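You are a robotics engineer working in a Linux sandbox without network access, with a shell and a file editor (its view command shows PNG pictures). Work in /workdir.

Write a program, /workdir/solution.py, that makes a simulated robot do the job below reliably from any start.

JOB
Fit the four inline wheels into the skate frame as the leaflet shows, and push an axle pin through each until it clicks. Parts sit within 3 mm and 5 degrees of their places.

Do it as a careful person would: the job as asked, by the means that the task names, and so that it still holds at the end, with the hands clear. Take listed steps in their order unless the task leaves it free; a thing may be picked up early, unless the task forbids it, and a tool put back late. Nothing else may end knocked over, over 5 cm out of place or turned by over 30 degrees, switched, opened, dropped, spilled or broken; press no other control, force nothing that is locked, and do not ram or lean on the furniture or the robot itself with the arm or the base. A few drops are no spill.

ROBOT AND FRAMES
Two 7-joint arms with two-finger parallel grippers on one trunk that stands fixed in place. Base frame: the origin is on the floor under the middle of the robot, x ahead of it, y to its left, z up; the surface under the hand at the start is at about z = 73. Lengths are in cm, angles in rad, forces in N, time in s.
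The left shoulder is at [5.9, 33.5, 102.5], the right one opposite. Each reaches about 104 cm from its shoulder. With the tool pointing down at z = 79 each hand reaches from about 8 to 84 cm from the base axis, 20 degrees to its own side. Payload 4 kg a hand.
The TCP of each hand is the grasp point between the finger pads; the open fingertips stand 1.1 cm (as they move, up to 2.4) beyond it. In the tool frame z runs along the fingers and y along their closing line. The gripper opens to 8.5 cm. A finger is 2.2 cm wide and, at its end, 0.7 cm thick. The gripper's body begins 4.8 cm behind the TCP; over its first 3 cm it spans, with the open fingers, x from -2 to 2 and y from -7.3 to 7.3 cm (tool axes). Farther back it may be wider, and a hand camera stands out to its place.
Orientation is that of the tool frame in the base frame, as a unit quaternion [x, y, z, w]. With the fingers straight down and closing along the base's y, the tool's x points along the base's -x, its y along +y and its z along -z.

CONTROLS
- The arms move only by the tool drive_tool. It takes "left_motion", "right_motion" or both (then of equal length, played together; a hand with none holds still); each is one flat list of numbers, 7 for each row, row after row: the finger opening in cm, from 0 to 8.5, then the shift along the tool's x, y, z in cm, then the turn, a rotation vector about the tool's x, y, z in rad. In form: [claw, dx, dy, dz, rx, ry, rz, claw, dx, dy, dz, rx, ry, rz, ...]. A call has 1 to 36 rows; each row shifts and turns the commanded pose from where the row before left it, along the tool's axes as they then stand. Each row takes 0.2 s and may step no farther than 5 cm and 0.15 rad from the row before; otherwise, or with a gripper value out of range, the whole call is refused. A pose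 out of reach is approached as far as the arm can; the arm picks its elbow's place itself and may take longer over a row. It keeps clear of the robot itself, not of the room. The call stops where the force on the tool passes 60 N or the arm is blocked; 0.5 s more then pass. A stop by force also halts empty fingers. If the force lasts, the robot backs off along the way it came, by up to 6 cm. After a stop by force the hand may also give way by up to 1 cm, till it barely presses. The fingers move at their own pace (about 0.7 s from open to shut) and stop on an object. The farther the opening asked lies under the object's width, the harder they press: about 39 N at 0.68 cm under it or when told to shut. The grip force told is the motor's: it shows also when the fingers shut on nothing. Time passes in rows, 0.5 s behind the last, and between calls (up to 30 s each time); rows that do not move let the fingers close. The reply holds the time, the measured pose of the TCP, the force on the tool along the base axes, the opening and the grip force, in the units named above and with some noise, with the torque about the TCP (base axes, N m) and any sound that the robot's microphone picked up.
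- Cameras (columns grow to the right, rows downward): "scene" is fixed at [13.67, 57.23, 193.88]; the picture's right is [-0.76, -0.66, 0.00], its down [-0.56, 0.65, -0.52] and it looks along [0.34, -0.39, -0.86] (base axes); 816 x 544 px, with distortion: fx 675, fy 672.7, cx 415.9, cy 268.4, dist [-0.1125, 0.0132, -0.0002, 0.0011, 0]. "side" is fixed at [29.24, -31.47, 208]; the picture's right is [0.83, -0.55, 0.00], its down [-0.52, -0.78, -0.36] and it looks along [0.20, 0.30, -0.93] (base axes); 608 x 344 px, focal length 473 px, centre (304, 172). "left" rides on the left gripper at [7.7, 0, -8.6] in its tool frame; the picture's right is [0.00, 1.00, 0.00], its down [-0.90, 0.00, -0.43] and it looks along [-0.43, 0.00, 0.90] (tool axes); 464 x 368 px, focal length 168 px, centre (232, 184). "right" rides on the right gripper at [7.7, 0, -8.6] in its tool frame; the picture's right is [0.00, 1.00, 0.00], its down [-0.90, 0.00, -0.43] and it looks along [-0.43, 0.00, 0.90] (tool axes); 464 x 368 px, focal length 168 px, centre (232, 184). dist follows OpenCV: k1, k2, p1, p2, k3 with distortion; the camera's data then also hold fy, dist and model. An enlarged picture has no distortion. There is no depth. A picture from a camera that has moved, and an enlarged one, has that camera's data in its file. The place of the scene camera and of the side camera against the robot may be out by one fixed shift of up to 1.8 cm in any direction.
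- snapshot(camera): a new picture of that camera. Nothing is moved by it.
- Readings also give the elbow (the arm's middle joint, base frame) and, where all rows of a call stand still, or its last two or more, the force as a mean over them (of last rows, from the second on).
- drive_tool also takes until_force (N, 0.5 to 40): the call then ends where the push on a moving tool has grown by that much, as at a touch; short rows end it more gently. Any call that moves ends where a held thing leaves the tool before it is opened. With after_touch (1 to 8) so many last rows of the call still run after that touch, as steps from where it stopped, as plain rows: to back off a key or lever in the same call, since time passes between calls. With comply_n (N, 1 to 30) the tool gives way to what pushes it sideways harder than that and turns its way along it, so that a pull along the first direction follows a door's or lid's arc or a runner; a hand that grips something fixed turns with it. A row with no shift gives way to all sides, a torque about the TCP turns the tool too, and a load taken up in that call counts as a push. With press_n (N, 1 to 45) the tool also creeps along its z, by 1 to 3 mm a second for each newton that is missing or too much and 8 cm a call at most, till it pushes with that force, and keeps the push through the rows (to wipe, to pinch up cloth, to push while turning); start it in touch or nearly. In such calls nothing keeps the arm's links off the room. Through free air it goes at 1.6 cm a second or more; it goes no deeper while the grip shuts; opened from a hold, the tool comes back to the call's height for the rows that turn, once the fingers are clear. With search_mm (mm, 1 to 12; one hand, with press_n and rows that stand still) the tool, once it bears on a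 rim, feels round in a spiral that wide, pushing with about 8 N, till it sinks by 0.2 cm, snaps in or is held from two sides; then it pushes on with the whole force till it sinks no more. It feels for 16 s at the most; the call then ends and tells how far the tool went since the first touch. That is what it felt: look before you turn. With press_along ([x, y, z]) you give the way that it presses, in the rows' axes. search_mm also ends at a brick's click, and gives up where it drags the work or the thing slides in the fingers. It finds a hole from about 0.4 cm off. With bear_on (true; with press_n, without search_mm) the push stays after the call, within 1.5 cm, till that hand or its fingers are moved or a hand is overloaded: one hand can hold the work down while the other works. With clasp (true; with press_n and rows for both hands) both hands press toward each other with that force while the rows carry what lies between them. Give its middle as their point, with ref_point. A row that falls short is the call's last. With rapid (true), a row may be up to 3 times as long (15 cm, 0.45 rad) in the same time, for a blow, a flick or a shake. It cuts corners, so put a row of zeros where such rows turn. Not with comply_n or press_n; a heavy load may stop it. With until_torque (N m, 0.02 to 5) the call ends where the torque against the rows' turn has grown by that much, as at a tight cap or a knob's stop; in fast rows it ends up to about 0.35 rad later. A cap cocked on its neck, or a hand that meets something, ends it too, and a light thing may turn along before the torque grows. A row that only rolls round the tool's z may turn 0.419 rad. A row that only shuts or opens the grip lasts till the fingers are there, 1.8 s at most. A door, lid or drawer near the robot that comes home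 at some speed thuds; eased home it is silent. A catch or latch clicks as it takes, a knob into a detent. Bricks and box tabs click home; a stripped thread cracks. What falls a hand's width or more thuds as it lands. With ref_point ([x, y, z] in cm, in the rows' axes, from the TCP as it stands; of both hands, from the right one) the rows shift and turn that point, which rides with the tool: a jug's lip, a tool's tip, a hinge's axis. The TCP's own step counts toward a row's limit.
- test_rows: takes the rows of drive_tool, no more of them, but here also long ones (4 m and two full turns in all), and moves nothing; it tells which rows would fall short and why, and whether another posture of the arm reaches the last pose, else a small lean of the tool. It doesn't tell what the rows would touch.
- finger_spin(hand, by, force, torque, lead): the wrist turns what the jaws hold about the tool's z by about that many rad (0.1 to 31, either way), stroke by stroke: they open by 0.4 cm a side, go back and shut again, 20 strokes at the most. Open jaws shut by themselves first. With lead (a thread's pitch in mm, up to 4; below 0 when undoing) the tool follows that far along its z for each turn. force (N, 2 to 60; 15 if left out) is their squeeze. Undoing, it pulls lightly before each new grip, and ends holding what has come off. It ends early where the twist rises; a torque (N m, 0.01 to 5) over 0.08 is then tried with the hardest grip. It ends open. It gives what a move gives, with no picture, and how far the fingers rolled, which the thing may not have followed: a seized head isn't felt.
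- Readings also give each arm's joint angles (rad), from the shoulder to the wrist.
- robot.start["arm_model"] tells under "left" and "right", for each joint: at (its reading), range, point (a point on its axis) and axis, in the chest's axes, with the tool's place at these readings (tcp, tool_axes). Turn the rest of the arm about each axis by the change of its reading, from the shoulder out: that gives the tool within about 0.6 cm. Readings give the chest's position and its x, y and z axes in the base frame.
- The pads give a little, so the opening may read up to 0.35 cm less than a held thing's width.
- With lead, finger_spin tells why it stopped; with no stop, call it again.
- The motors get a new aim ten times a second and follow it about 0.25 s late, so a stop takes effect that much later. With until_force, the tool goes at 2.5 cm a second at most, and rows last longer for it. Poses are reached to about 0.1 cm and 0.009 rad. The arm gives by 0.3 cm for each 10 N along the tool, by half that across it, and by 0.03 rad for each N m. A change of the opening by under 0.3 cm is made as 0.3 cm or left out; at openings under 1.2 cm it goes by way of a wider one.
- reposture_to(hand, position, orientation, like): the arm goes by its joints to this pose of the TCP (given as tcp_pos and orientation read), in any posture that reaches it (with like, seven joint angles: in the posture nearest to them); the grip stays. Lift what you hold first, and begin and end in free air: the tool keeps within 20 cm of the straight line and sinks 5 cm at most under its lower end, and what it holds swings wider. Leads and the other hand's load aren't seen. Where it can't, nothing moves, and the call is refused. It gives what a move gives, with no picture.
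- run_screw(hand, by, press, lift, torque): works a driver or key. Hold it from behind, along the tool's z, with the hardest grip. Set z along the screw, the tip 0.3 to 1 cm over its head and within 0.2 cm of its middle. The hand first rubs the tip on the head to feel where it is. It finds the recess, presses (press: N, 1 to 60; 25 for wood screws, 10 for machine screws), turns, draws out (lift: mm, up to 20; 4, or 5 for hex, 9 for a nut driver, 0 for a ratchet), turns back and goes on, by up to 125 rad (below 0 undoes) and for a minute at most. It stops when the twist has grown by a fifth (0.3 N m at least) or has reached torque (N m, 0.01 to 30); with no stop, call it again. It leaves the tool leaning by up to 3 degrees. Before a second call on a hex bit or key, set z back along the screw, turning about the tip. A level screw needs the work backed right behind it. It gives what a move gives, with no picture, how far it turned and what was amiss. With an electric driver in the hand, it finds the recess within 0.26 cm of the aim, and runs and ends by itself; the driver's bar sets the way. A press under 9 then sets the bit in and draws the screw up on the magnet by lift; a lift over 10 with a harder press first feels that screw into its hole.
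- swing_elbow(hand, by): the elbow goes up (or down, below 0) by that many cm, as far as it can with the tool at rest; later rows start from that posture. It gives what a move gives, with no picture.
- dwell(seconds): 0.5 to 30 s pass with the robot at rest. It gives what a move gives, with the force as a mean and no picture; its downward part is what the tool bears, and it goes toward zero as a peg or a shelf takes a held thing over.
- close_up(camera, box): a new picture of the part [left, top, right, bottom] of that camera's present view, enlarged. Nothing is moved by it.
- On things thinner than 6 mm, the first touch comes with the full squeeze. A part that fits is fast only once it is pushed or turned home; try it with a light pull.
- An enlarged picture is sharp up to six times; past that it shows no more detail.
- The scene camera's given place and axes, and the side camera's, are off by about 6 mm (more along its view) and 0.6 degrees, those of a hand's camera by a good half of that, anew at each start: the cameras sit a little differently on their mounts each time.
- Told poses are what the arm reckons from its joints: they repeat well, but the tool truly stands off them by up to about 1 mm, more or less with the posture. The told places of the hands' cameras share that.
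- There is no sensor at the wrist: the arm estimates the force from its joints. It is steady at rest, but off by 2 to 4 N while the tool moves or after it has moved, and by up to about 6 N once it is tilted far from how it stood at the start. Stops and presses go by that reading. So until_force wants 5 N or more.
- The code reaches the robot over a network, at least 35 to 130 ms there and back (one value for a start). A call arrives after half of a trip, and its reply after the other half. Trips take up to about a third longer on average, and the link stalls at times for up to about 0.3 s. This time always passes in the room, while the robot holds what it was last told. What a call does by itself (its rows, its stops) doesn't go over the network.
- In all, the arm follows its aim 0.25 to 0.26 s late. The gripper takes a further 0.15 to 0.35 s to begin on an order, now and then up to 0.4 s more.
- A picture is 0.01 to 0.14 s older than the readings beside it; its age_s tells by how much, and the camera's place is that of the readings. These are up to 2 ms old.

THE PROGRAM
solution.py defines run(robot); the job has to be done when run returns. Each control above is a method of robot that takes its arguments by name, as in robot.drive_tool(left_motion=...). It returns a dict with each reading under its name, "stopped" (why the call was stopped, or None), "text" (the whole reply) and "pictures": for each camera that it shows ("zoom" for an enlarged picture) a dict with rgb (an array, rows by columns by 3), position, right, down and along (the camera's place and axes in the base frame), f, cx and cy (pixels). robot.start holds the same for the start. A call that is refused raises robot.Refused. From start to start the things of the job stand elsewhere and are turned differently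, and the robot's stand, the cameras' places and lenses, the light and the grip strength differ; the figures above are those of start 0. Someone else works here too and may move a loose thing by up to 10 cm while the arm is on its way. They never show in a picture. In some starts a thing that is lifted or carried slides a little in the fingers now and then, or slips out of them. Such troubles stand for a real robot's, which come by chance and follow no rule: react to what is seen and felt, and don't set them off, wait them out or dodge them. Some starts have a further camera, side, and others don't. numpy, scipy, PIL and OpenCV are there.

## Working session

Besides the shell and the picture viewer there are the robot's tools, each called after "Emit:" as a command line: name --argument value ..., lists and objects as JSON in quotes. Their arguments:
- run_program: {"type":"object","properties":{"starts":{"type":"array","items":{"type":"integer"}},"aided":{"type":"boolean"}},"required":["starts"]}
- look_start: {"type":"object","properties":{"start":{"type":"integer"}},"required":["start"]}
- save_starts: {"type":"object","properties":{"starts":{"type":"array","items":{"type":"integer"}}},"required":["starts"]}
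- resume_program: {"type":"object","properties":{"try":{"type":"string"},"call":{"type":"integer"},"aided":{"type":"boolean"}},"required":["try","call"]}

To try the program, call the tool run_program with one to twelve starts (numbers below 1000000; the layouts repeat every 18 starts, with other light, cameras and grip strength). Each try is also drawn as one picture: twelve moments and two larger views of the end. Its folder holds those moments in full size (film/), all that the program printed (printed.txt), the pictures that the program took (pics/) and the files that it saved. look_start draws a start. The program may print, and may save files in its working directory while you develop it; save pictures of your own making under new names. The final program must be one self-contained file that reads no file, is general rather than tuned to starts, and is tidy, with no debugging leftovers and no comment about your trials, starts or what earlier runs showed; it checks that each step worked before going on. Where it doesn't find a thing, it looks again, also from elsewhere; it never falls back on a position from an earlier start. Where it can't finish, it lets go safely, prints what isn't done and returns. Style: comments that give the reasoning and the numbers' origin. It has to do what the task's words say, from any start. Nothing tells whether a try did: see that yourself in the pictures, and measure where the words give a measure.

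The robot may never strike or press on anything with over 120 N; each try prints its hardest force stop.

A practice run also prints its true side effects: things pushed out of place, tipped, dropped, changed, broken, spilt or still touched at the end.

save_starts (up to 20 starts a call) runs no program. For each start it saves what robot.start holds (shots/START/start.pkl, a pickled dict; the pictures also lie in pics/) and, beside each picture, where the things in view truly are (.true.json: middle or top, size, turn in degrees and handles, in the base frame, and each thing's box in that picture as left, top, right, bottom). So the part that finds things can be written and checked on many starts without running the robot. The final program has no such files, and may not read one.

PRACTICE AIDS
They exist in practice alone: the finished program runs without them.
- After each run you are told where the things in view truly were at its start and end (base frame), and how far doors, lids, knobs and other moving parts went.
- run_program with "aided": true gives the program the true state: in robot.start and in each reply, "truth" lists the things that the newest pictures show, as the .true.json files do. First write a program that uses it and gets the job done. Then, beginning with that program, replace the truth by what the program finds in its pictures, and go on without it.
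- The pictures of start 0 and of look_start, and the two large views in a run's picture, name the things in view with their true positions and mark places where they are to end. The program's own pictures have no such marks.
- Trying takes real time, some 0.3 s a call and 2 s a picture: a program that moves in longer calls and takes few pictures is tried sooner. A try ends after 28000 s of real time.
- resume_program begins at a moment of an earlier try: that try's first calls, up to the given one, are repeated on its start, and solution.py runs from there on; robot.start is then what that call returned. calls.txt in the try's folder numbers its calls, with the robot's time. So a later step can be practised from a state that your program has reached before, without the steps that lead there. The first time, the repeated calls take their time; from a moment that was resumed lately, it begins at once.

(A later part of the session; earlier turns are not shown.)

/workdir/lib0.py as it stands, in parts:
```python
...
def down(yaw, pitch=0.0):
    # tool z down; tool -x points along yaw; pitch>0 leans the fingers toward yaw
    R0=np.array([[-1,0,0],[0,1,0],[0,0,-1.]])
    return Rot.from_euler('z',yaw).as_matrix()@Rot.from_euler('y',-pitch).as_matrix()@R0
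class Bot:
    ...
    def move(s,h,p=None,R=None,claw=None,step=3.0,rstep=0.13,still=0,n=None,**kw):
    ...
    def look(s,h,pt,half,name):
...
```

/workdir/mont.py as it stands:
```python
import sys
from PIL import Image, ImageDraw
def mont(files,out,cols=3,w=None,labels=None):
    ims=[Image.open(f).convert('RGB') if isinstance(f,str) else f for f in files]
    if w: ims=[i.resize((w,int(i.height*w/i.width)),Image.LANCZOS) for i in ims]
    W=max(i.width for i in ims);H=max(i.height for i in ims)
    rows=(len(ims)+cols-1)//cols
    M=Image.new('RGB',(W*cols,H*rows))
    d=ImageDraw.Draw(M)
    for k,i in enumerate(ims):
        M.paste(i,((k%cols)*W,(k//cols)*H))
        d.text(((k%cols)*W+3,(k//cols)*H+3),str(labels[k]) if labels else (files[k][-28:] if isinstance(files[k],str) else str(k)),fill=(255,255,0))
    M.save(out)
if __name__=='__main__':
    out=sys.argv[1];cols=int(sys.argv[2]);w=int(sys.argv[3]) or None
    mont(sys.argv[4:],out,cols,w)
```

```bash
cd /workdir; grep -v '^[a-d][0-9]' runs/003_start9/printed.txt; cd runs/003_start9; python3 ../../mont.py ../../v/a.png 3 650 a0.png a1.png a2.png a3.png a4.png a5.png a6.png a7.png a8.png;  python3 ../../mont.py ../../v/b.png 3 650 a9.png a10.png b0.png b1.png b2.png b3.png; python3 ../../mont.py ../../v/c.png 3 650 c1.png c2.png c3.png d0.png d1.png d2.png
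```

```text
right t 2.0 to [ 45. -35. 100.] err [-0.09 -0.02  0.01] rot [ 0.002 -0.002  0.002] F [0.0, -0.7, 1.5] open 8.51 0.1 stop None []
t: 2.0
left_tcp_pos: [50.87, 35.85, 100.73]
left_orientation: [-0.001, 1.0, 0.0, 0.0]
left_contact_force: [0.6, 2.8, 0.5]
left_wrist_torque: [-0.45, 0.02, -0.06]
left_opening: 8.51
left_grasp_force: 0.0
left_joint angles: [-0.726, 0.609, -1.124, 1.503, 0.553, 1.379, 2.709]
left_elbow: [22.98, 49.3, 137.29]
right_tcp_pos: [44.91, -35.02, 100.01]
right_orientation: [-0.001, 1.0, 0.001, 0.001]
right_contact_force: [0.0, -0.7, 1.5]
right_wrist_torque: [0.05, 0.05, -0.08]
right_opening: 8.51
right_grasp_force: 0.1
right_joint angles: [-0.618, 0.326, -0.744, 1.717, 0.234, 1.189, 2.957]
right_elbow: [16.22, -41.2, 142.5]
right joints allow a turn about the tool's z of: [6.283, -1.047]
chest position: [-0.02, 0.01, 102.46]
chest axes: [[1.0, 0.0, 0.0001], [0.0, 1.0, 0.0], [-0.0001, 0.0, 1.0]]
left t 5.3 to [61.5  9.7 97.4] err [0.05 0.09 0.07] rot [ 0.0018 -0.006   0.0004] F [0.7, 2.0, -0.2] open 8.51 0.1 stop None []
left t 7.5 to [57.51  9.91 89.4 ] err [-0.12 -0.12  0.05] rot [-0.004   0.0001  0.0004] F [-0.5, 3.0, -1.3] open 8.51 0.0 stop None []
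left t 9.7 to [69.99  9.26 89.4 ] err [ 0.04 -0.14 -0.1 ] rot [ 0.0003  0.01   -0.0016] F [1.9, 3.2, -0.1] open 8.51 0.1 stop None []
left t 11.8 to [55.51 10.01 89.4 ] err [-0.04  0.06  0.01] rot [ 0.0038 -0.0061  0.0024] F [1.8, 2.1, -0.2] open 8.51 0.0 stop None []
left t 13.9 to [55.51 10.01 80.4 ] err [-0.03  0.01 -0.1 ] rot [-0.0011  0.0008  0.0018] F [-1.0, 2.1, -0.5] open 8.51 0.1 stop None []
left t 16.9 to [55.51 10.01 91.4 ] err [0.07 0.01 0.06] rot [-0.0059  0.0022 -0.0096] F [1.5, 3.0, 2.0] open 8.51 0.0 stop None []
left t 20.2 to [67.49  9.39 91.4 ] err [ 0.01  0.06 -0.09] rot [ 0.0084 -0.003   0.0099] F [-0.7, 2.8, 0.2] open 8.51 0.0 stop None []
left t 23.4 to [67.49  9.39 89.4 ] err [-0.01 -0.06  0.08] rot [0.0002 0.004  0.0017] F [0.1, 3.4, -0.2] open 8.51 0.0 stop None []
left t 24.9 to [67.49  9.39 82.4 ] err [-0.09  0.03  1.45] rot [-0.0062 -0.0689 -0.0048] F [2.0, 2.1, 0.7] open 8.51 0.1 stop None []
left t 28.5 to [67.49  9.39 97.4 ] err [0.02 0.06 0.04] rot [0.0001 0.0028 0.0015] F [-0.2, 0.5, 0.8] open 8.51 0.0 stop None []
left t 31.6 to [ 50.  30. 100.] err [-0.05 -0.01 -0.11] rot [-0.002 -0.004 -0.004] F [2.1, 3.7, 1.5] open 8.51 0.1 stop None []
right t 34.5 to [ 59.1 -15.5  81.3] err [ 0.1  -0.01 -0.05] rot [ 0.0002  0.006  -0.0022] F [0.9, -0.6, 1.5] open 8.51 0.1 stop None []
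right t 36.2 to [ 66.78 -16.04  81.3 ] err [-0.11 -0.04  0.06] rot [-0.0001 -0.004  -0.0022] F [0.7, -0.6, 0.1] open 8.51 0.0 stop None []
right t 39.2 to [ 58.4 -25.   81.3] err [3.08 3.23 0.09] rot [ 0.0041 -0.0044 -0.5701] F [1.4, -0.6, 0.1] open 8.51 0.0 stop None []
right t 40.0 to [ 58.12 -28.99  77.3 ] err [3.27 7.13 4.  ] rot [-0.5665  0.2048 -0.5469] F [1.0, -0.9, 0.0] open 8.51 0.1 stop None []
left t 41.8 to [49.8 33.1 87.4] err [-0.03  0.02  0.  ] rot [-0.0036  0.0062  0.0061] F [0.7, 2.0, 1.3] open 8.51 0.0 stop None []
left t 43.1 to [57.44 32.16 87.4 ] err [ 0.04 -0.11  0.04] rot [ 0.004  -0.0002 -0.0039] F [-0.2, 3.0, 0.0] open 8.51 0.0 stop None []
left t 44.9 to [43.84 33.83 87.4 ] err [-0.01  0.05 -0.04] rot [ 0.0015 -0.0081 -0.0019] F [1.7, 2.0, 0.7] open 8.51 0.0 stop None []
left t 47.6 to [43.84 33.83 77.4 ] err [-0.02 -0.    3.1 ] rot [0.0215 0.2233 0.0007] F [-0.2, 2.0, 2.3] open 8.51 0.0 stop None []
```

View /workdir/v/a.png

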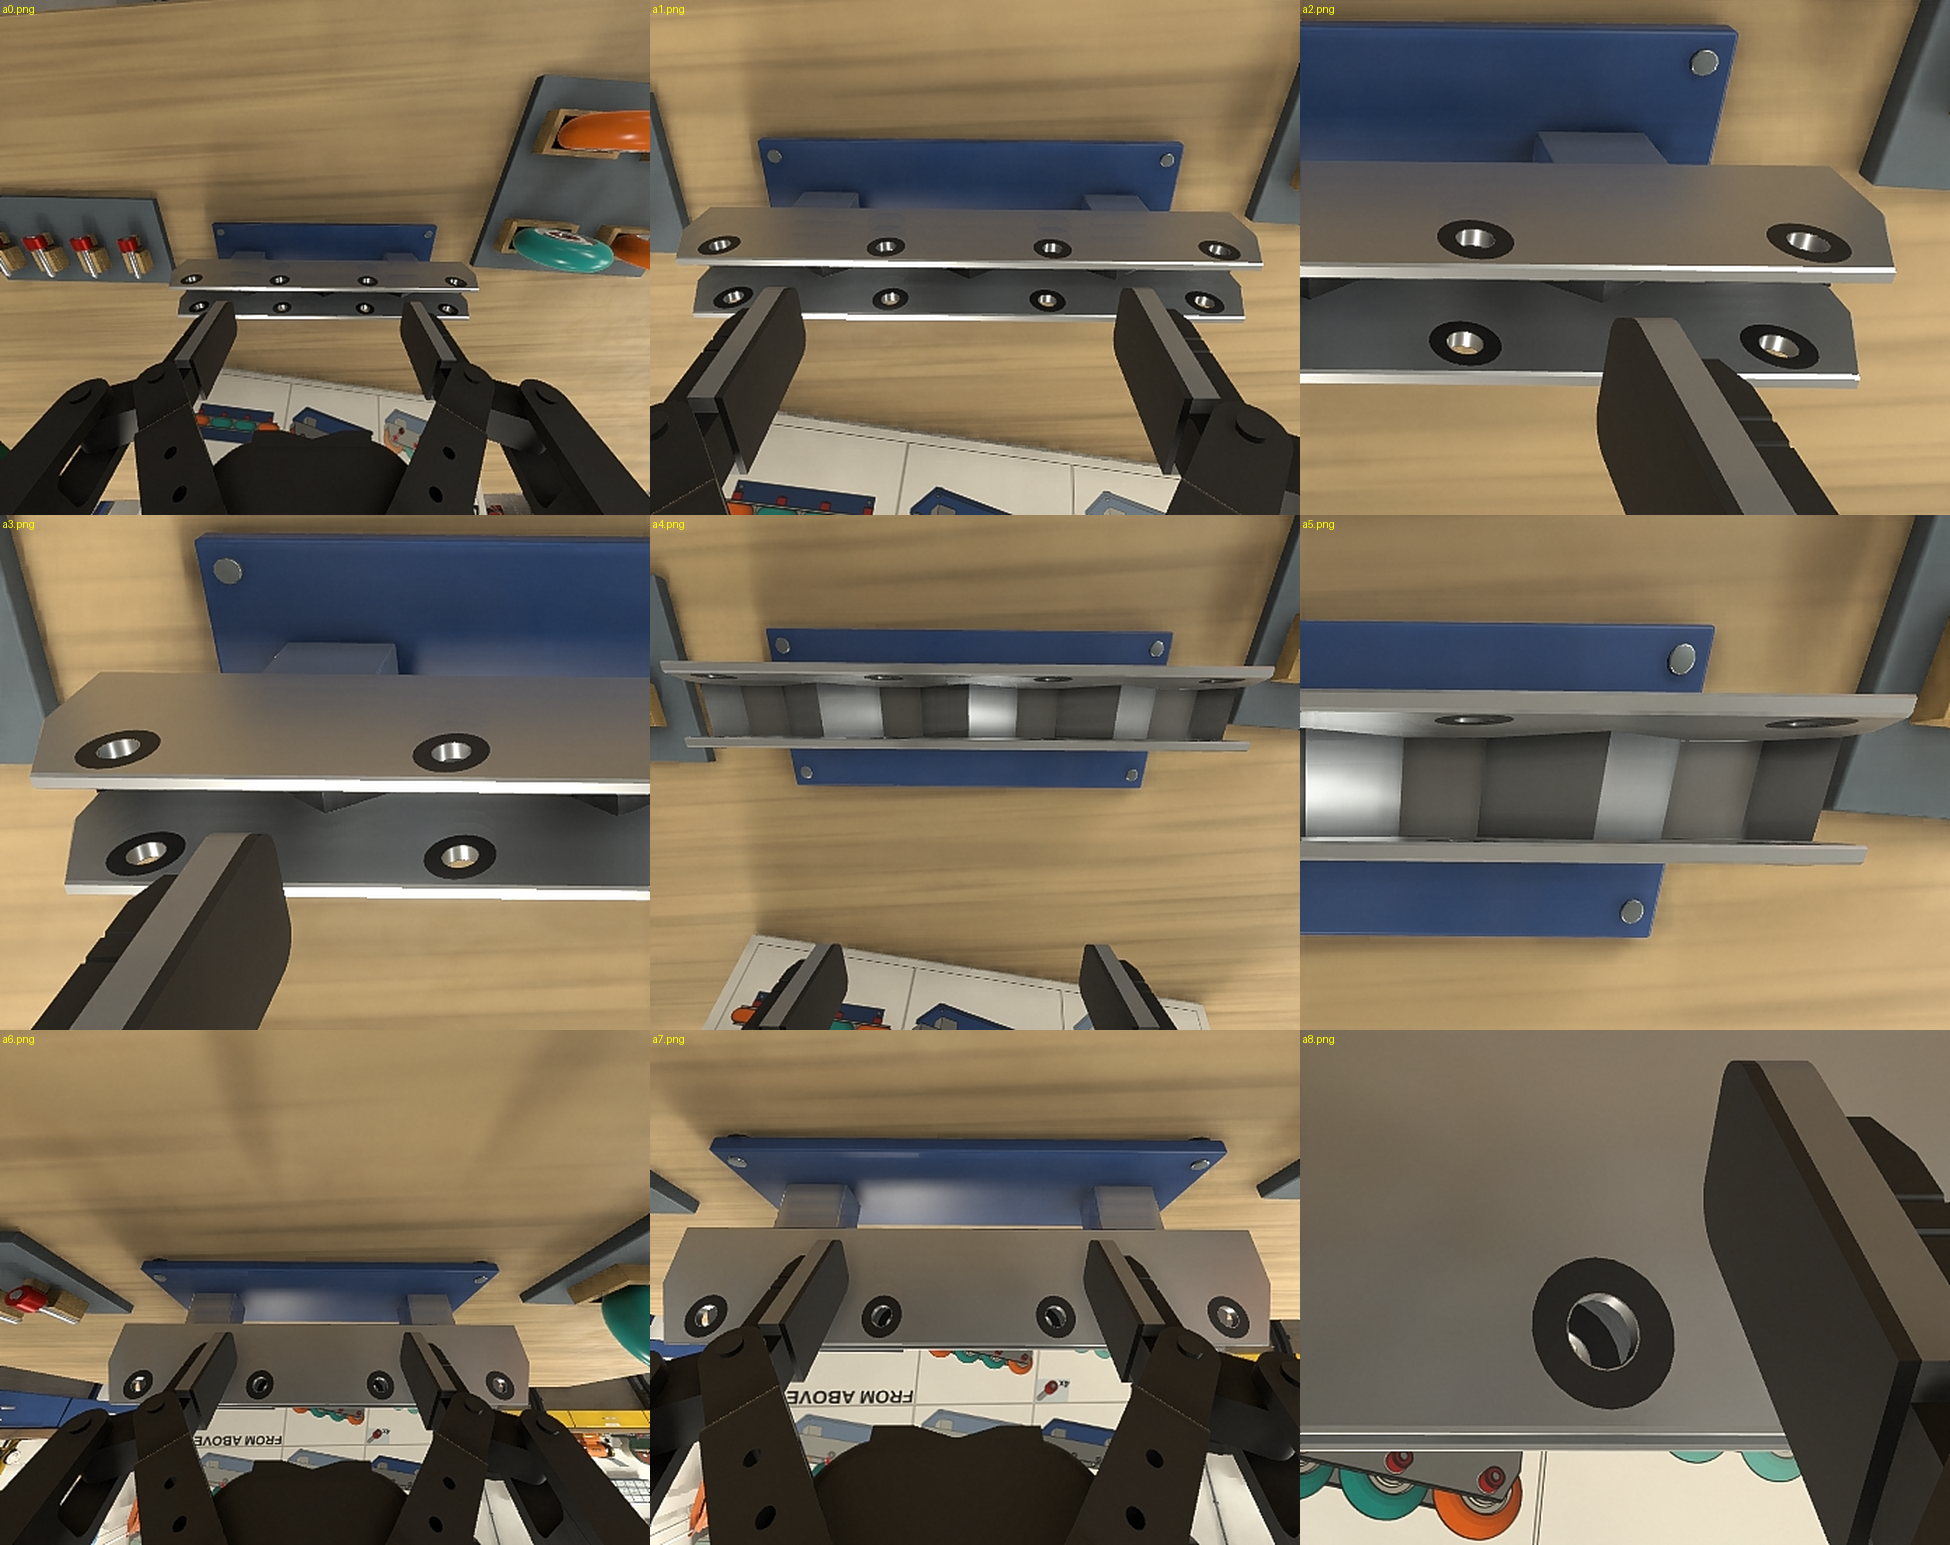

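View /workdir/v/b.png

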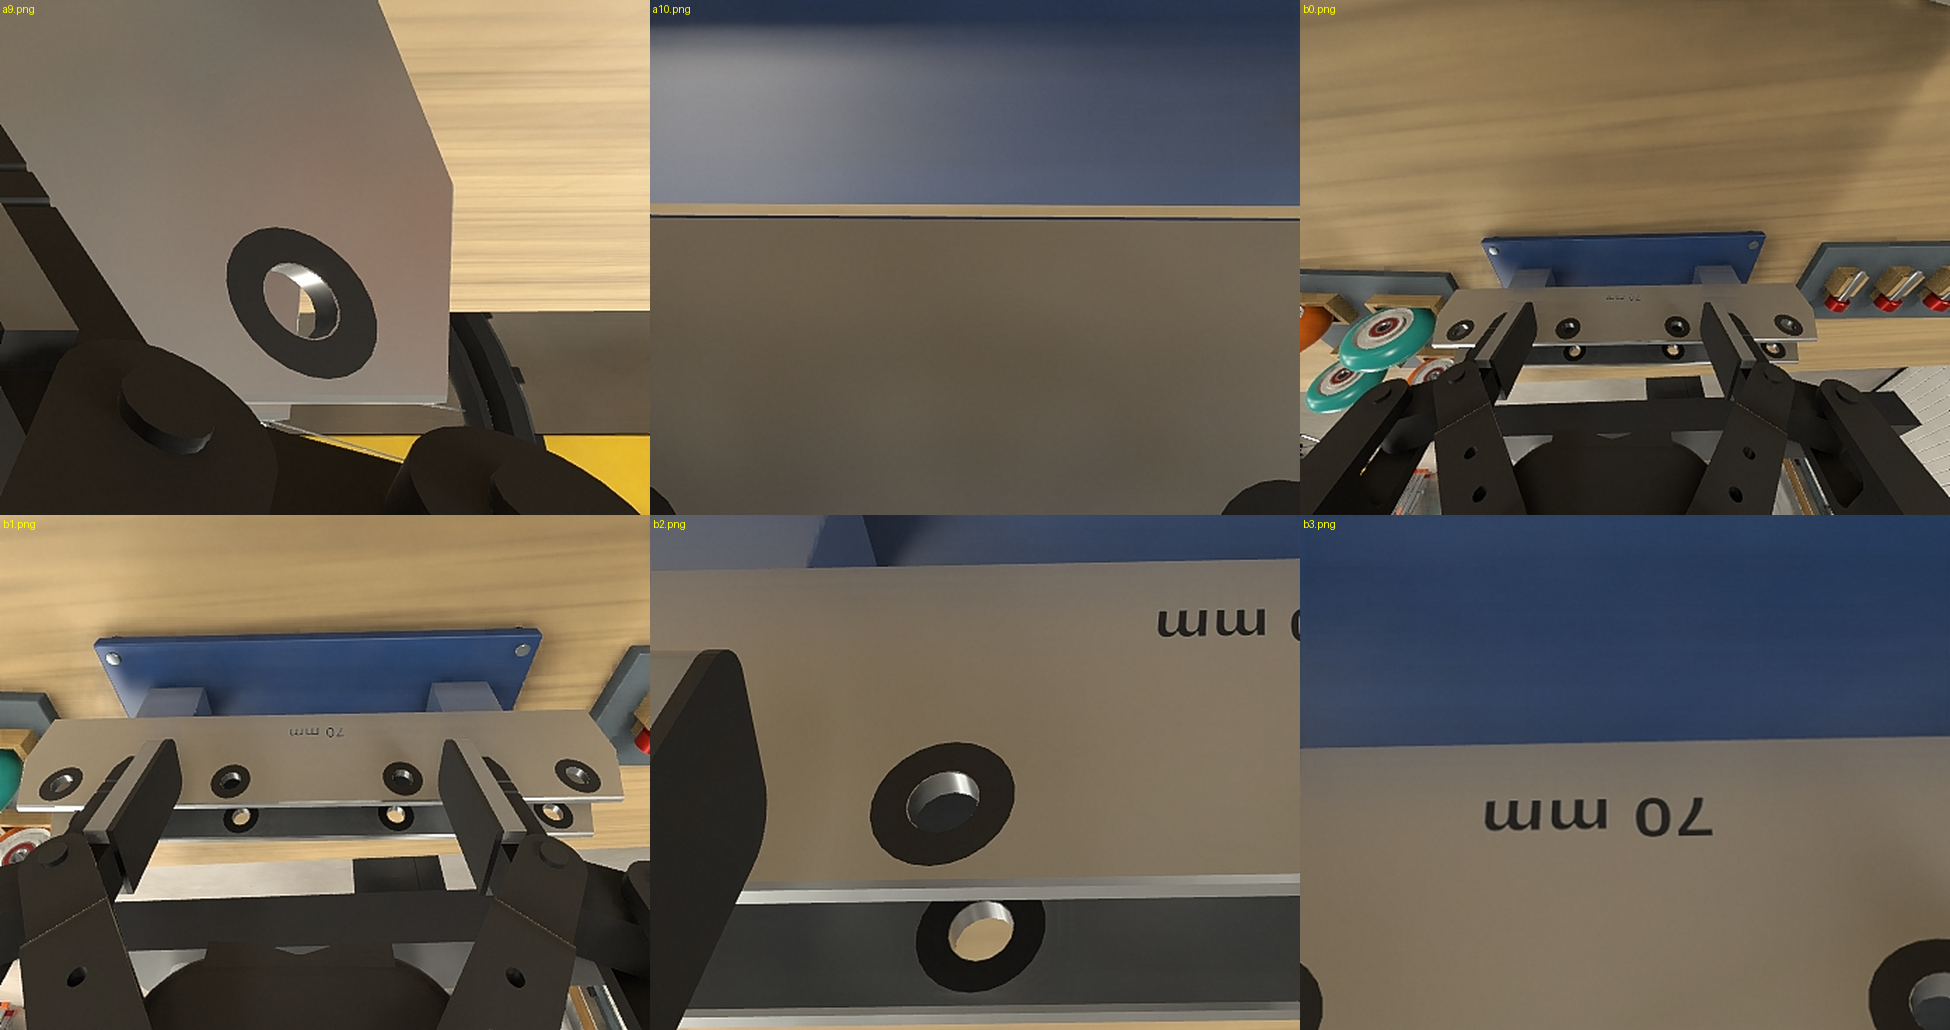

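View /workdir/v/c.png

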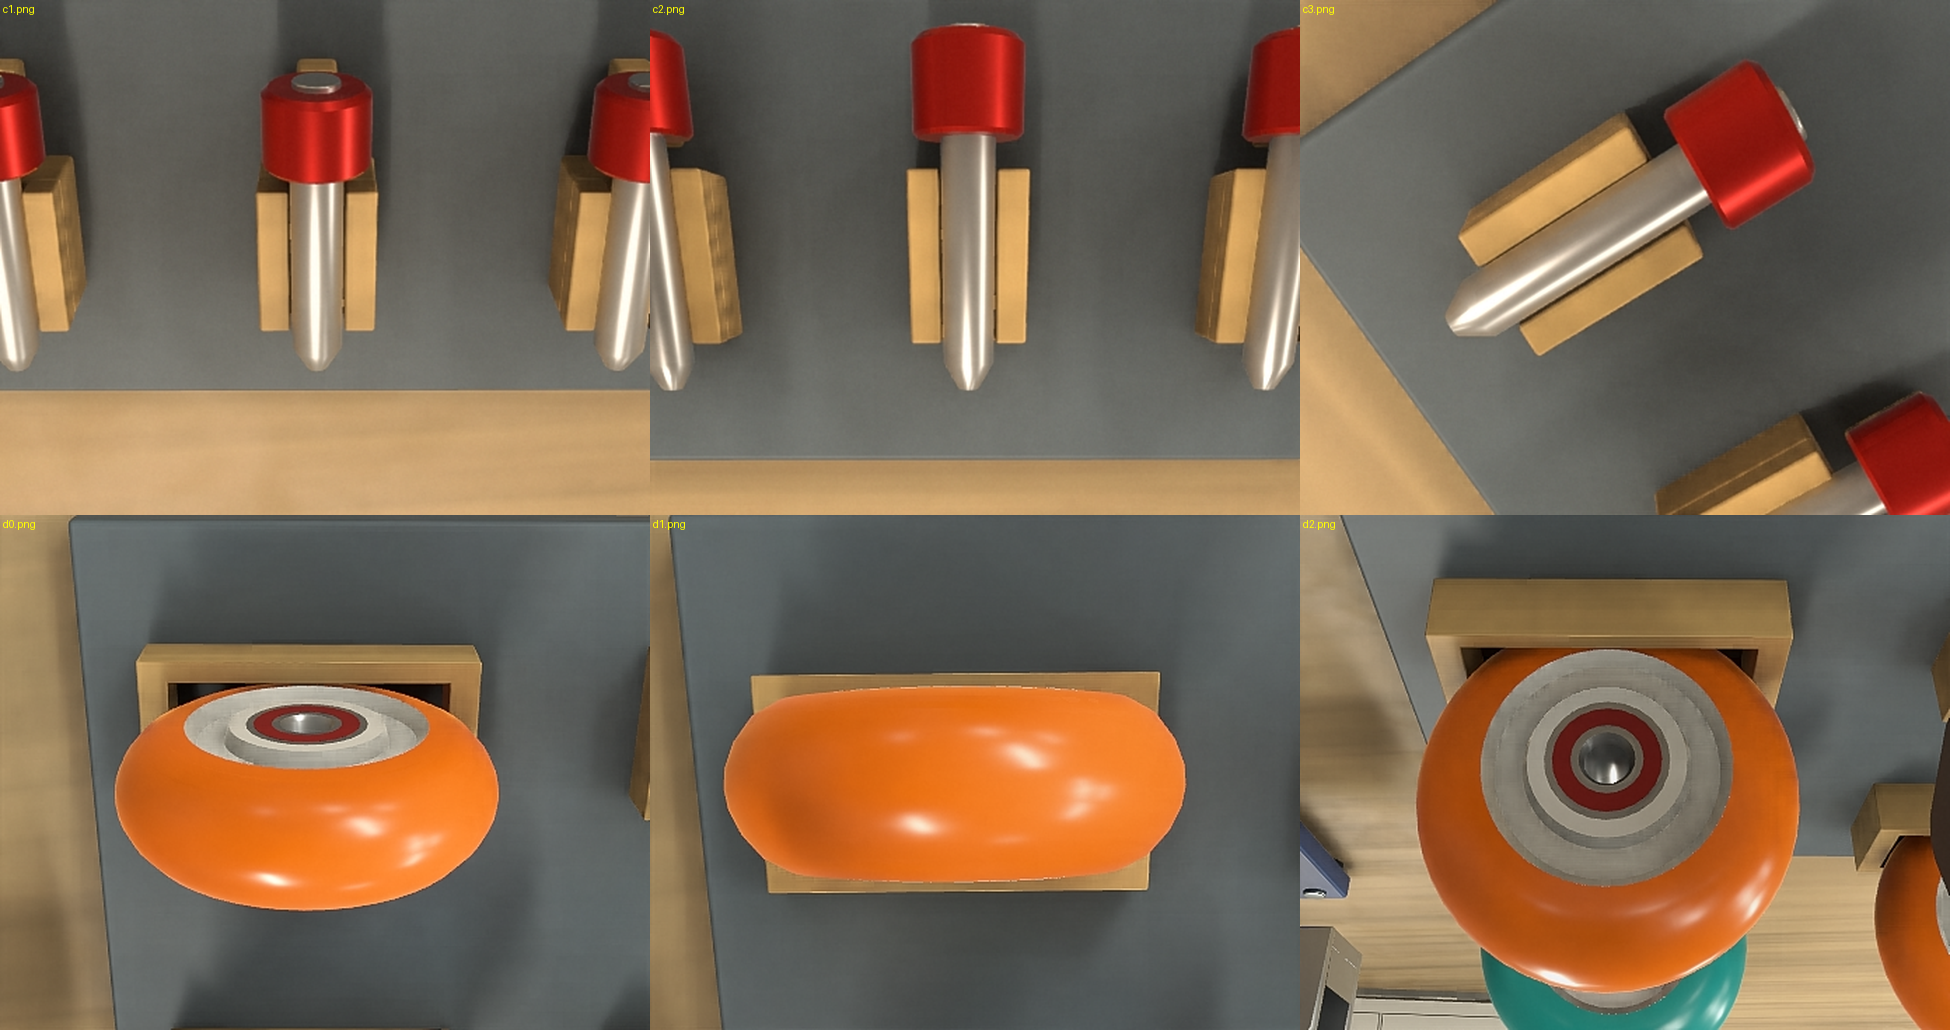

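```bash
cd /workdir; cat > geo.py <<'E'
import pickle,numpy as np,cv2
from scipy.optimize import least_squares
from scipy.spatial.transform import Rotation as Rot
from scipy.ndimage import map_coordinates,gaussian_filter
D='runs/003_start9/'
P={n:pickle.load(open(D+n+'.pkl','rb')) for n in 'a0 a1 a2 a3 a4 a5 a6 a7 a8 a9 b0 b1 b2 c1 c2 c3 d0 d1 d2'.split()}
def cam(p,e):
    R=np.array([p['right'],p['down'],p['along']]).T
    return np.array(p['position'])+R@e[:3], R@Rot.from_rotvec(e[3:6]).as_matrix()
def proj(p,X,e):
    c,R=cam(p,e);d=(X-c)@R
    return np.stack([p['cx']+p['f']*d[...,0]/d[...,2],p['cy']+p['f']*d[...,1]/d[...,2]],-1)
th=np.linspace(0,2*np.pi,48,endpoint=False)
def ring(q,k,w,r=None):
    x,y,yaw,pitch,zh,wo,wi,ro=q[:8]
    a=np.array([np.cos(yaw),np.sin(yaw),0]);n=np.array([-a[1],a[0],0])
    ww={2:wo,-2:-wo,1:wi,-1:-wi}[w]
    c=np.array([x,y,zh])+a*(k-1.5)*pitch+n*ww
    r=ro if r is None else r
    return c+r*(np.cos(th)[:,None]*a+np.sin(th)[:,None]*np.array([0,0,1]))
# n = (-sin,cos) -> toward -x = robot side is +
views={'a1':[(0,2),(1,2),(2,2),(3,2),(1,-1),(2,-1)],'a2':[(2,2),(3,2),(2,-1),(3,-1)],'a3':[(0,2),(1,2),(1,-1)],'a7':[(0,2),(1,2),(2,2),(3,2)],'a8':[(2,2)],'a9':[(3,2)],'b1':[(0,-2),(1,-2),(2,-2),(3,-2)],'b2':[(2,-2)]}
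q=np.array([61.5,9.7,np.radians(87),7.4,80.6,1.65,1.3,.85,0,0,0,0,0,0.])
obs=[]
for n,v in views.items():
    p=P[n];g=cv2.cvtColor(p['rgb'],cv2.COLOR_RGB2GRAY)
    # dark blobs
    for k,w in v:
        uv=proj(p,ring(q,k,w),q[8:]);c=uv.mean(0);r=np.ptp(uv,axis=0).max()
        x0,y0=np.maximum(0,(c-r*1.1).astype(int));x1,y1=(c+r*1.1).astype(int)
        sub=gaussian_filter(g[y0:y1,x0:x1].astype(float),.7)
        lo=np.percentile(sub,4);hi=np.median(sub)
        m=(sub<lo+(hi-lo)*.5).astype(np.uint8)
        cs,_=cv2.findContours(m,cv2.RETR_EXTERNAL,cv2.CHAIN_APPROX_NONE)
        best=None
        for cc in cs:
            if len(cc)<20: continue
            el=cv2.fitEllipse(cc);A=cv2.contourArea(cc)
            fit=abs(A/(np.pi*el[1][0]*el[1][1]/4)-1)
            if fit<.03 and max(el[1])>.6*r and max(el[1])<1.4*r:
                d=np.linalg.norm(np.array(el[0])+[x0,y0]-c)
                if best is None or d<best[0]: best=(d,el)
        if best: 
            el=best[1];obs.append((n,k,w,np.array(el[0])+[x0+.5,y0+.5],max(el[1])+1)); print(n,k,w,np.round(obs[-1][3]-c,1),round(max(el[1]),1),round(r,1))
def res(q):
    out=[]
    for n,k,w,c,d in obs:
        el=cv2.fitEllipse(proj(P[n],ring(q,k,w),q[8:]).astype(np.float32)*1)
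        uv=proj(P[n],ring(q,k,w),q[8:])
        s=168/P[n]['f']*3
        out+=[*((uv.max(0)+uv.min(0))/2-c)*s,(np.max(np.linalg.norm(uv[:,None]-uv[None],axis=2))-d)*s]
    return np.r_[out,q[8:11]/.3*.3,q[11:]/.005*.3]
r=least_squares(res,q,diff_step=None);q=r.x
print(np.round(q,3),np.degrees(q[2]));print(np.round(r.fun,2))
e=q[8:]
def onz(n,uv,z,scale=650/464):
    p=P[n];c,R=cam(p,e);uv=np.array(uv)/scale
    d=R@np.array([(uv[0]-p['cx'])/p['f'],(uv[1]-p['cy'])/p['f'],1]);X=c+d*(z-c[2])/d[2];return X
def loc(X):
    a=np.array([np.cos(q[2]),np.sin(q[2]),0]);n=np.array([-a[1],a[0],0]);d=X-[q[0],q[1],0];return np.round([d@a,d@n,X[2]],2)
print('top edges a5',[loc(onz('a5',(300,v-515),81.7)) for v in (694,712,843,862)])
print('ends a4',[loc(onz('a4',uv,81.7)) for uv in ((12,146),(623,151),(36,231),(599,235))])
for z in (73.8,74,74.2):print('base a4',[loc(onz('a4',uv,z)) for uv in ((117,113),(522,117),(147,270),(491,273))])
print('pin c2',[np.round(onz('c2',uv,75.3),2) for uv in ((319,22),(319,28),(319,138),(319,390),(262,80),(375,80),(291,150),(346,150),(294,355),(343,355),(311,390),(327,390))])
print('rest c2',[np.round(onz('c2',uv,75.4),2) for uv in ((258,169),(379,169),(262,343),(376,343),(289,200),(349,200))])
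E
python3 geo.py
```

```text
a1 0 2 [-9.   4.2] 30.6 29.7
a1 1 2 [-6.8  5.2] 26.9 27.1
a1 2 2 [-4.6  6.4] 26.5 27.3
a1 3 2 [-2.7  7.6] 30.4 30.2Traceback (most recent call last):
  File "/workdir/geo.py", line 39, in <module>
    fit=abs(A/(np.pi*el[1][0]*el[1][1]/4)-1)
            ~^^~~~~~~~~~~~~~~~~~~~~~~~~~~
ZeroDivisionError: float division by zero
```

```bash
cd /workdir; sed -i 's/el\[1\]\[1\]\/4)-1)/el[1][1]\/4+1e-9)-1)/' geo.py; python3 geo.py
```

```text
a1 0 2 [-9.   4.2] 30.6 29.7
a1 1 2 [-6.8  5.2] 26.9 27.1
a1 2 2 [-4.6  6.4] 26.5 27.3
a1 3 2 [-2.7  7.6] 30.4 30.2
a1 1 -1 [-6.6  4.3] 25.6 25.5
a1 2 -1 [-4.6  5.5] 25.0 25.6
a2 2 2 [-9.1 12.9] 54.2 54.5
a2 3 2 [-5.3 15.3] 61.6 60.4
a2 2 -1 [-9.2 11.1] 51.3 51.1
a2 3 -1 [-5.4 13.2] 58.1 56.1
a3 0 2 [-18.6   8.6] 62.1 59.6
a3 1 2 [-13.4  10.7] 54.1 54.3
a3 1 -1 [-13.6   9.1] 51.8 51.0
a7 0 2 [-10.4   6.2] 34.5 29.9
a7 1 2 [-7.2  6.7] 30.7 29.7
a7 2 2 [-4.9  7. ] 30.1 29.7
a7 3 2 [-3.5  7.2] 33.9 29.9
a8 2 2 [-17.7  25. ] 111.0 105.9
a9 3 2 [-12.9  26.3] 124.3 106.8
b1 0 -2 [-2.   6.8] 34.4 32.4
b1 1 -2 [-3.9  6. ] 28.4 28.4
b1 2 -2 [-6.4  5.1] 28.4 27.7
b1 3 -2 [-9.5  4.3] 33.7 30.3
b2 2 -2 [-23.3  19.1] 106.5 100.9
[ 6.1530e+01  9.6740e+00  1.5090e+00  7.5790e+00  8.0647e+01  1.7850e+00
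  1.1340e+00  8.6600e-01  3.5100e-01 -4.4200e-01 -2.0700e-01  0.0000e+00
 -0.0000e+00 -1.0000e-03] 86.47796082720511
[-0.29  0.07 -0.5   0.12  0.18 -0.35  0.06  0.05  0.24  0.13  0.02 -0.24
 -0.21  0.32 -0.75 -0.07 -0.04  0.13  0.09 -0.02  0.07  0.08 -0.18 -0.2
 -0.01 -0.1  -0.17 -0.01 -0.16 -0.25  0.17 -0.12 -0.35 -0.02  0.    0.29
 -0.01 -0.08 -0.41  0.13  0.11  0.93  0.03 -0.21  0.02 -0.07 -0.11  0.58
 -0.27  0.29  0.24  0.08 -0.09 -0.01  0.06 -0.1  -0.26  0.14  0.13  0.02
 -0.06  0.05 -0.02 -0.06  0.07  0.24  0.06  0.    0.03 -0.07 -0.17 -0.16
  0.35 -0.44 -0.21  0.02 -0.03 -0.08]
top edges a5 [array([ 6.14,  1.84, 81.7 ]), array([ 6.2 ,  1.52, 81.7 ]), array([ 6.68, -1.  , 81.7 ]), array([ 6.75, -1.39, 81.7 ])]
ends a4 [array([-12.56,   1.92,  81.7 ]), array([12.57,  1.93, 81.7 ]), array([-12.72,  -1.32,  81.7 ]), array([12.73, -1.3 , 81.7 ])]
base a4 [array([-11.95,   4.74,  73.8 ]), array([11.95,  4.72, 73.8 ]), array([-12.11,  -4.26,  73.8 ]), array([12.09, -4.28, 73.8 ])]
base a4 [array([-11.85,   4.7 ,  74.  ]), array([11.85,  4.68, 74.  ]), array([-12.  ,  -4.22,  74.  ]), array([12.  , -4.25, 74.  ])]
base a4 [array([-11.75,   4.66,  74.2 ]), array([11.76,  4.64, 74.2 ]), array([-11.9 ,  -4.19,  74.2 ]), array([11.9 , -4.22, 74.2 ])]
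pin c2 [array([ 55.67, -15.04,  75.3 ]), array([ 55.74, -15.05,  75.3 ]), array([ 57.05, -15.14,  75.3 ]), array([ 60.57, -15.41,  75.3 ]), array([ 56.28, -15.9 ,  75.3 ]), array([ 56.4, -14.3,  75.3]), array([ 57.17, -15.56,  75.3 ]), array([ 57.23, -14.76,  75.3 ]), array([ 60.  , -15.77,  75.3 ]), array([ 60.06, -14.98,  75.3 ]), array([ 60.56, -15.54,  75.3 ]), array([ 60.58, -15.28,  75.3 ])]
rest c2 [array([ 57.38, -16.07,  75.4 ]), array([ 57.51, -14.3 ,  75.4 ]), array([ 59.78, -16.26,  75.4 ]), array([ 59.91, -14.45,  75.4 ]), array([ 57.81, -15.65,  75.4 ]), array([ 57.88, -14.76,  75.4 ])]
```

```bash
cd /workdir; cat lib0.py > solution.py; cat >> solution.py <<'E'
def wrap(a): return (a+np.pi)%(2*np.pi)-np.pi
def pick(y,c): 
    return c+wrap(2*(y-c))/2
def run(robot):
    b=Bot(robot)
    T=robot.start['truth']
    c=np.array([61.53,9.67,80.62]);yaw=np.radians(86.5)
    a=np.array([np.cos(yaw),np.sin(yaw),0]);n=np.array([-a[1],a[0],0])
    if n[0]<0: n=-n
    ny=np.arctan2(n[1],n[0])
    b.move('right',[45,-35,100],down(0))
    ws=[t for t in T if 'orange' in t['name']]+[t for t in T if 'teal' in t['name']]
    for i,(w,k) in enumerate(zip(ws,[0,3,1,2])):
        p=np.array(w['centre']);wy=pick(np.radians(w['yaw']),np.pi/2)
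        b.move('left',p+[0,0,12],down(wy),claw=5)
        b.move('left',p+[0,0,3.7],down(wy),step=2)
        b.move('left',claw=0)
        b.move('left',p+[0,0,14],down(wy),step=2)
        b.look('left',p+[0,0,10.3],5,f'w{i}a')
        h=c+a*7.6*(k-1.5);fy=pick(yaw,np.pi/2)
        b.move('left',h+[0,0,11],down(fy))
        b.look('left',h+[0,0,3],7,f'w{i}b')
        b.move('left',h+[0,0,4.5],down(fy),step=1)
        r=b.move('left',h+[0,0,3.3],down(fy),step=.2,until_force=6)
        print(r['text'].split('\n')[-1])
        r=b.move('left',claw=4)
        b.look('left',h+[0,0,1],6,f'w{i}c')
        b.move('left',h+[0,0,12],down(fy))
    b.move('left',[45,35,100],down(0))
    pins=[t for t in T if t['name']=='axle pin']
    for i,w in enumerate(pins[:2]):
        p=np.array(w['centre']);py=np.radians(w['yaw'])+np.pi/2
        d=np.array([np.cos(py),np.sin(py),0])
        g=p-d*(1.05+1.1+.15)+[0,0,1.4]
        b.move('right',g+[0,0,6],down(py),claw=3.4)
        b.look('right',p,5,f'p{i}a')
        b.move('right',g,down(py),step=1)
        b.look('right',p,4,f'p{i}b')
        b.move('right',claw=0)
        b.look('right',p,4,f'p{i}c')
        b.move('right',g+[0,0,8],down(py),step=2)
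        b.look('right',p+[0,0,8],4,f'p{i}d')
        h=c+a*7.6*(i-1.5)-1.7*n+[0,0,1.4]
        b.move('right',h-n*(4.65+2),down(ny))
        b.move('right',h-n*(4.65+.3),down(ny),step=.5)
        b.look('right',h-[0,0,1.4]-n*2,4,f'p{i}e')
        for x in (3.8,3,2.2,1.7,1.4,1.1,.8):
            r=b.move('right',h-n*x,down(ny),step=.2,until_force=15)
            print([l for l in r['text'].split('\n') if 'joint' not in l and 'chest' not in l and not l.startswith('left')],[k for k in r if not k.startswith(('left','right'))])
            rr=robot.snapshot(camera='scene');print([(t['name'],t['centre'],t['yaw'],t['tilt']) for t in rr['truth'] if 'frame' in t['name'] or t['centre'][2]>79])
        b.look('right',h-[0,0,1.4]-n*1,4,f'p{i}f')
        b.move('right',claw=3.4)
        b.move('right',h-n*3+[0,0,8],down(ny))
        b.look('right',h-[0,0,1.4],5,f'p{i}g')
E
```

```text
(no output)
```

Emit:
run_program --starts '[9]' --aided true

```text
start 9: the program ran to its end; ended at 122 s after 108 calls; force stops 0; side effects: none; picture: runs/004_start9/film.png
truly, at the start (base frame, cm): skate frame middle [61.5, 9.7, 77.4], turned 87.0 degrees; orange inline wheel middle [60.5, 42.3, 77.4], turned -97.0 degrees; teal inline wheel middle [51.0, 43.4, 77.4], turned -97.0 degrees; teal inline wheel middle [59.3, 32.0, 77.4], turned -97.0 degrees; orange inline wheel middle [49.8, 33.1, 77.4], turned -97.0 degrees; axle pin middle [59.4, -10.7, 75.3], turned -94.0 degrees; axle pin middle [59.1, -15.5, 75.3], turned -94.0 degrees; axle pin middle [58.7, -20.3, 75.3], turned -94.0 degrees; axle pin middle [58.4, -25.0, 75.3], turned -94.0 degrees; axle pin board middle [57.7, -17.8, 74.2], turned -94.0 degrees; skate wheel board middle [55.2, 37.7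, 74.1], turned -97.0 degrees
truly, at the end (base frame, cm): skate frame middle [61.5, 9.7, 77.4], turned 87.0 degrees; orange inline wheel middle [60.9, -1.6, 80.6], turned -94.0 degrees; teal inline wheel middle [61.4, 5.9, 80.6], turned -93.0 degrees; teal inline wheel middle [61.8, 13.4, 80.6], turned -93.0 degrees; orange inline wheel middle [62.2, 20.9, 80.6], turned -93.0 degrees; axle pin middle [60.3, -1.5, 80.6], turned -93.0 degrees; axle pin middle [60.7, 6.0, 80.6], turned -93.0 degrees; axle pin middle [58.7, -20.3, 75.3], turned -94.0 degrees; axle pin middle [58.4, -25.1, 75.3], turned -94.0 degrees; skate wheel board middle [55.1, 37.7, 74.1], turned -97.0 degrees; axle pin board middle [57.7, -17.8, 74.2], turned -94.0 degrees; skate leaflet middle [91.9, 8.0, 86.3], turned -104.0 degrees
 ('axle pin', [60.4, 6.0, 80.6], -93.0, 89), ('skate leaflet', [91.9, 8.0, 86.3], -104.0, 0)]
right t 117.9 to [58.5   6.05 82.02] err [-0.1   0.01  0.03] rot [-0.0039  0.0021  0.0031] F [-3.3, 1.9, 1.6] open 1.56 30.8 stop None []
['t: 117.9', 'right_tcp_pos: [58.4, 6.06, 82.05]', 'right_orientation: [0.029, 1.0, -0.002, -0.001]', 'right_contact_force: [-3.3, 1.9, 1.6]', 'right_wrist_torque: [0.03, 0.09, 0.05]', 'right_opening: 1.56', 'right_grasp_force: 30.8', 'right_elbow: [39.9, -17.49, 122.11]'] ['stopped', 'text', 't', 'chest position', 'chest axes', 'truth', 'pictures']
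[('skate frame', [61.5, 9.7, 77.4], 87.0, 0), ('orange inline wheel', [60.9, -1.6, 80.6], -94.0, 90), ('teal inline wheel', [61.3, 5.9, 80.6], -93.0, 90), ('teal inline wheel', [61.8, 13.4, 80.6], -93.0, 90), ('orange inline wheel', [62.2, 20.9, 80.6], -93.0, 90), ('axle pin', [60.3, -1.5, 80.6], -93.0, 90), ('axle pin', [60.6, 5.9, 80.6], -93.0, 89), ('skate leaflet', [91.9, 8.0, 86.3], -104.0, 0)]
right t 119.2 to [58.8   6.03 82.02] err [-0.22  0.01 -0.01] rot [ 0.004  -0.0001  0.0011] F [-5.7, 2.0, 1.8] open 1.56 31.0 stop None []
['t: 119.2', 'right_tcp_pos: [58.58, 6.04, 82.01]', 'right_orientation: [0.03, 1.0, 0.002, 0.0]', 'right_contact_force: [-5.7, 2.0, 1.8]', 'right_wrist_torque: [-0.12, -0.02, 0.14]', 'right_opening: 1.56', 'right_grasp_force: 31.0', 'right_elbow: [39.9, -17.69, 122.11]'] ['stopped', 'text', 't', 'chest position', 'chest axes', 'truth', 'pictures']
[('skate frame', [61.5, 9.7, 77.4], 87.0, 0), ('orange inline wheel', [60.9, -1.6, 80.6], -94.0, 90), ('teal inline wheel', [61.4, 5.9, 80.6], -93.0, 90), ('teal inline wheel', [61.8, 13.4, 80.6], -93.0, 90), ('orange inline wheel', [62.2, 20.9, 80.6], -93.0, 90), ('axle pin', [60.3, -1.5, 80.6], -93.0, 90), ('axle pin', [60.7, 5.9, 80.6], -93.0, 90), ('skate leaflet', [91.9, 8.0, 86.3], -104.0, 0)]
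p1f 4.26 times; it has an f, cx and cy of its own [np.float64(177.52053801269224), np.float64(177.441991787159), np.float64(286.41799549248196), np.float64(263.4709831961929)] 716.2
right t 121.1 to [58.58  6.04 82.01] err [0.   0.   0.01] rot [0. 0. 0.] F [-0.6, -0.8, 0.5] open 3.4 0.2 stop None []
right t 122.2 to [56.61  6.16 90.02] err [ 0.29 -0.13 -0.09] rot [ 0.002  -0.0001 -0.009 ] F [2.1, -0.6, -1.2] open 3.4 0.1 stop None []
p1g 5.70 times; it has an f, cx and cy of its own [np.float64(192.29869904801149), np.float64(165.5974493149085), np.float64(273.67742319412537), np.float64(229.88664139033847)] 958.1
```

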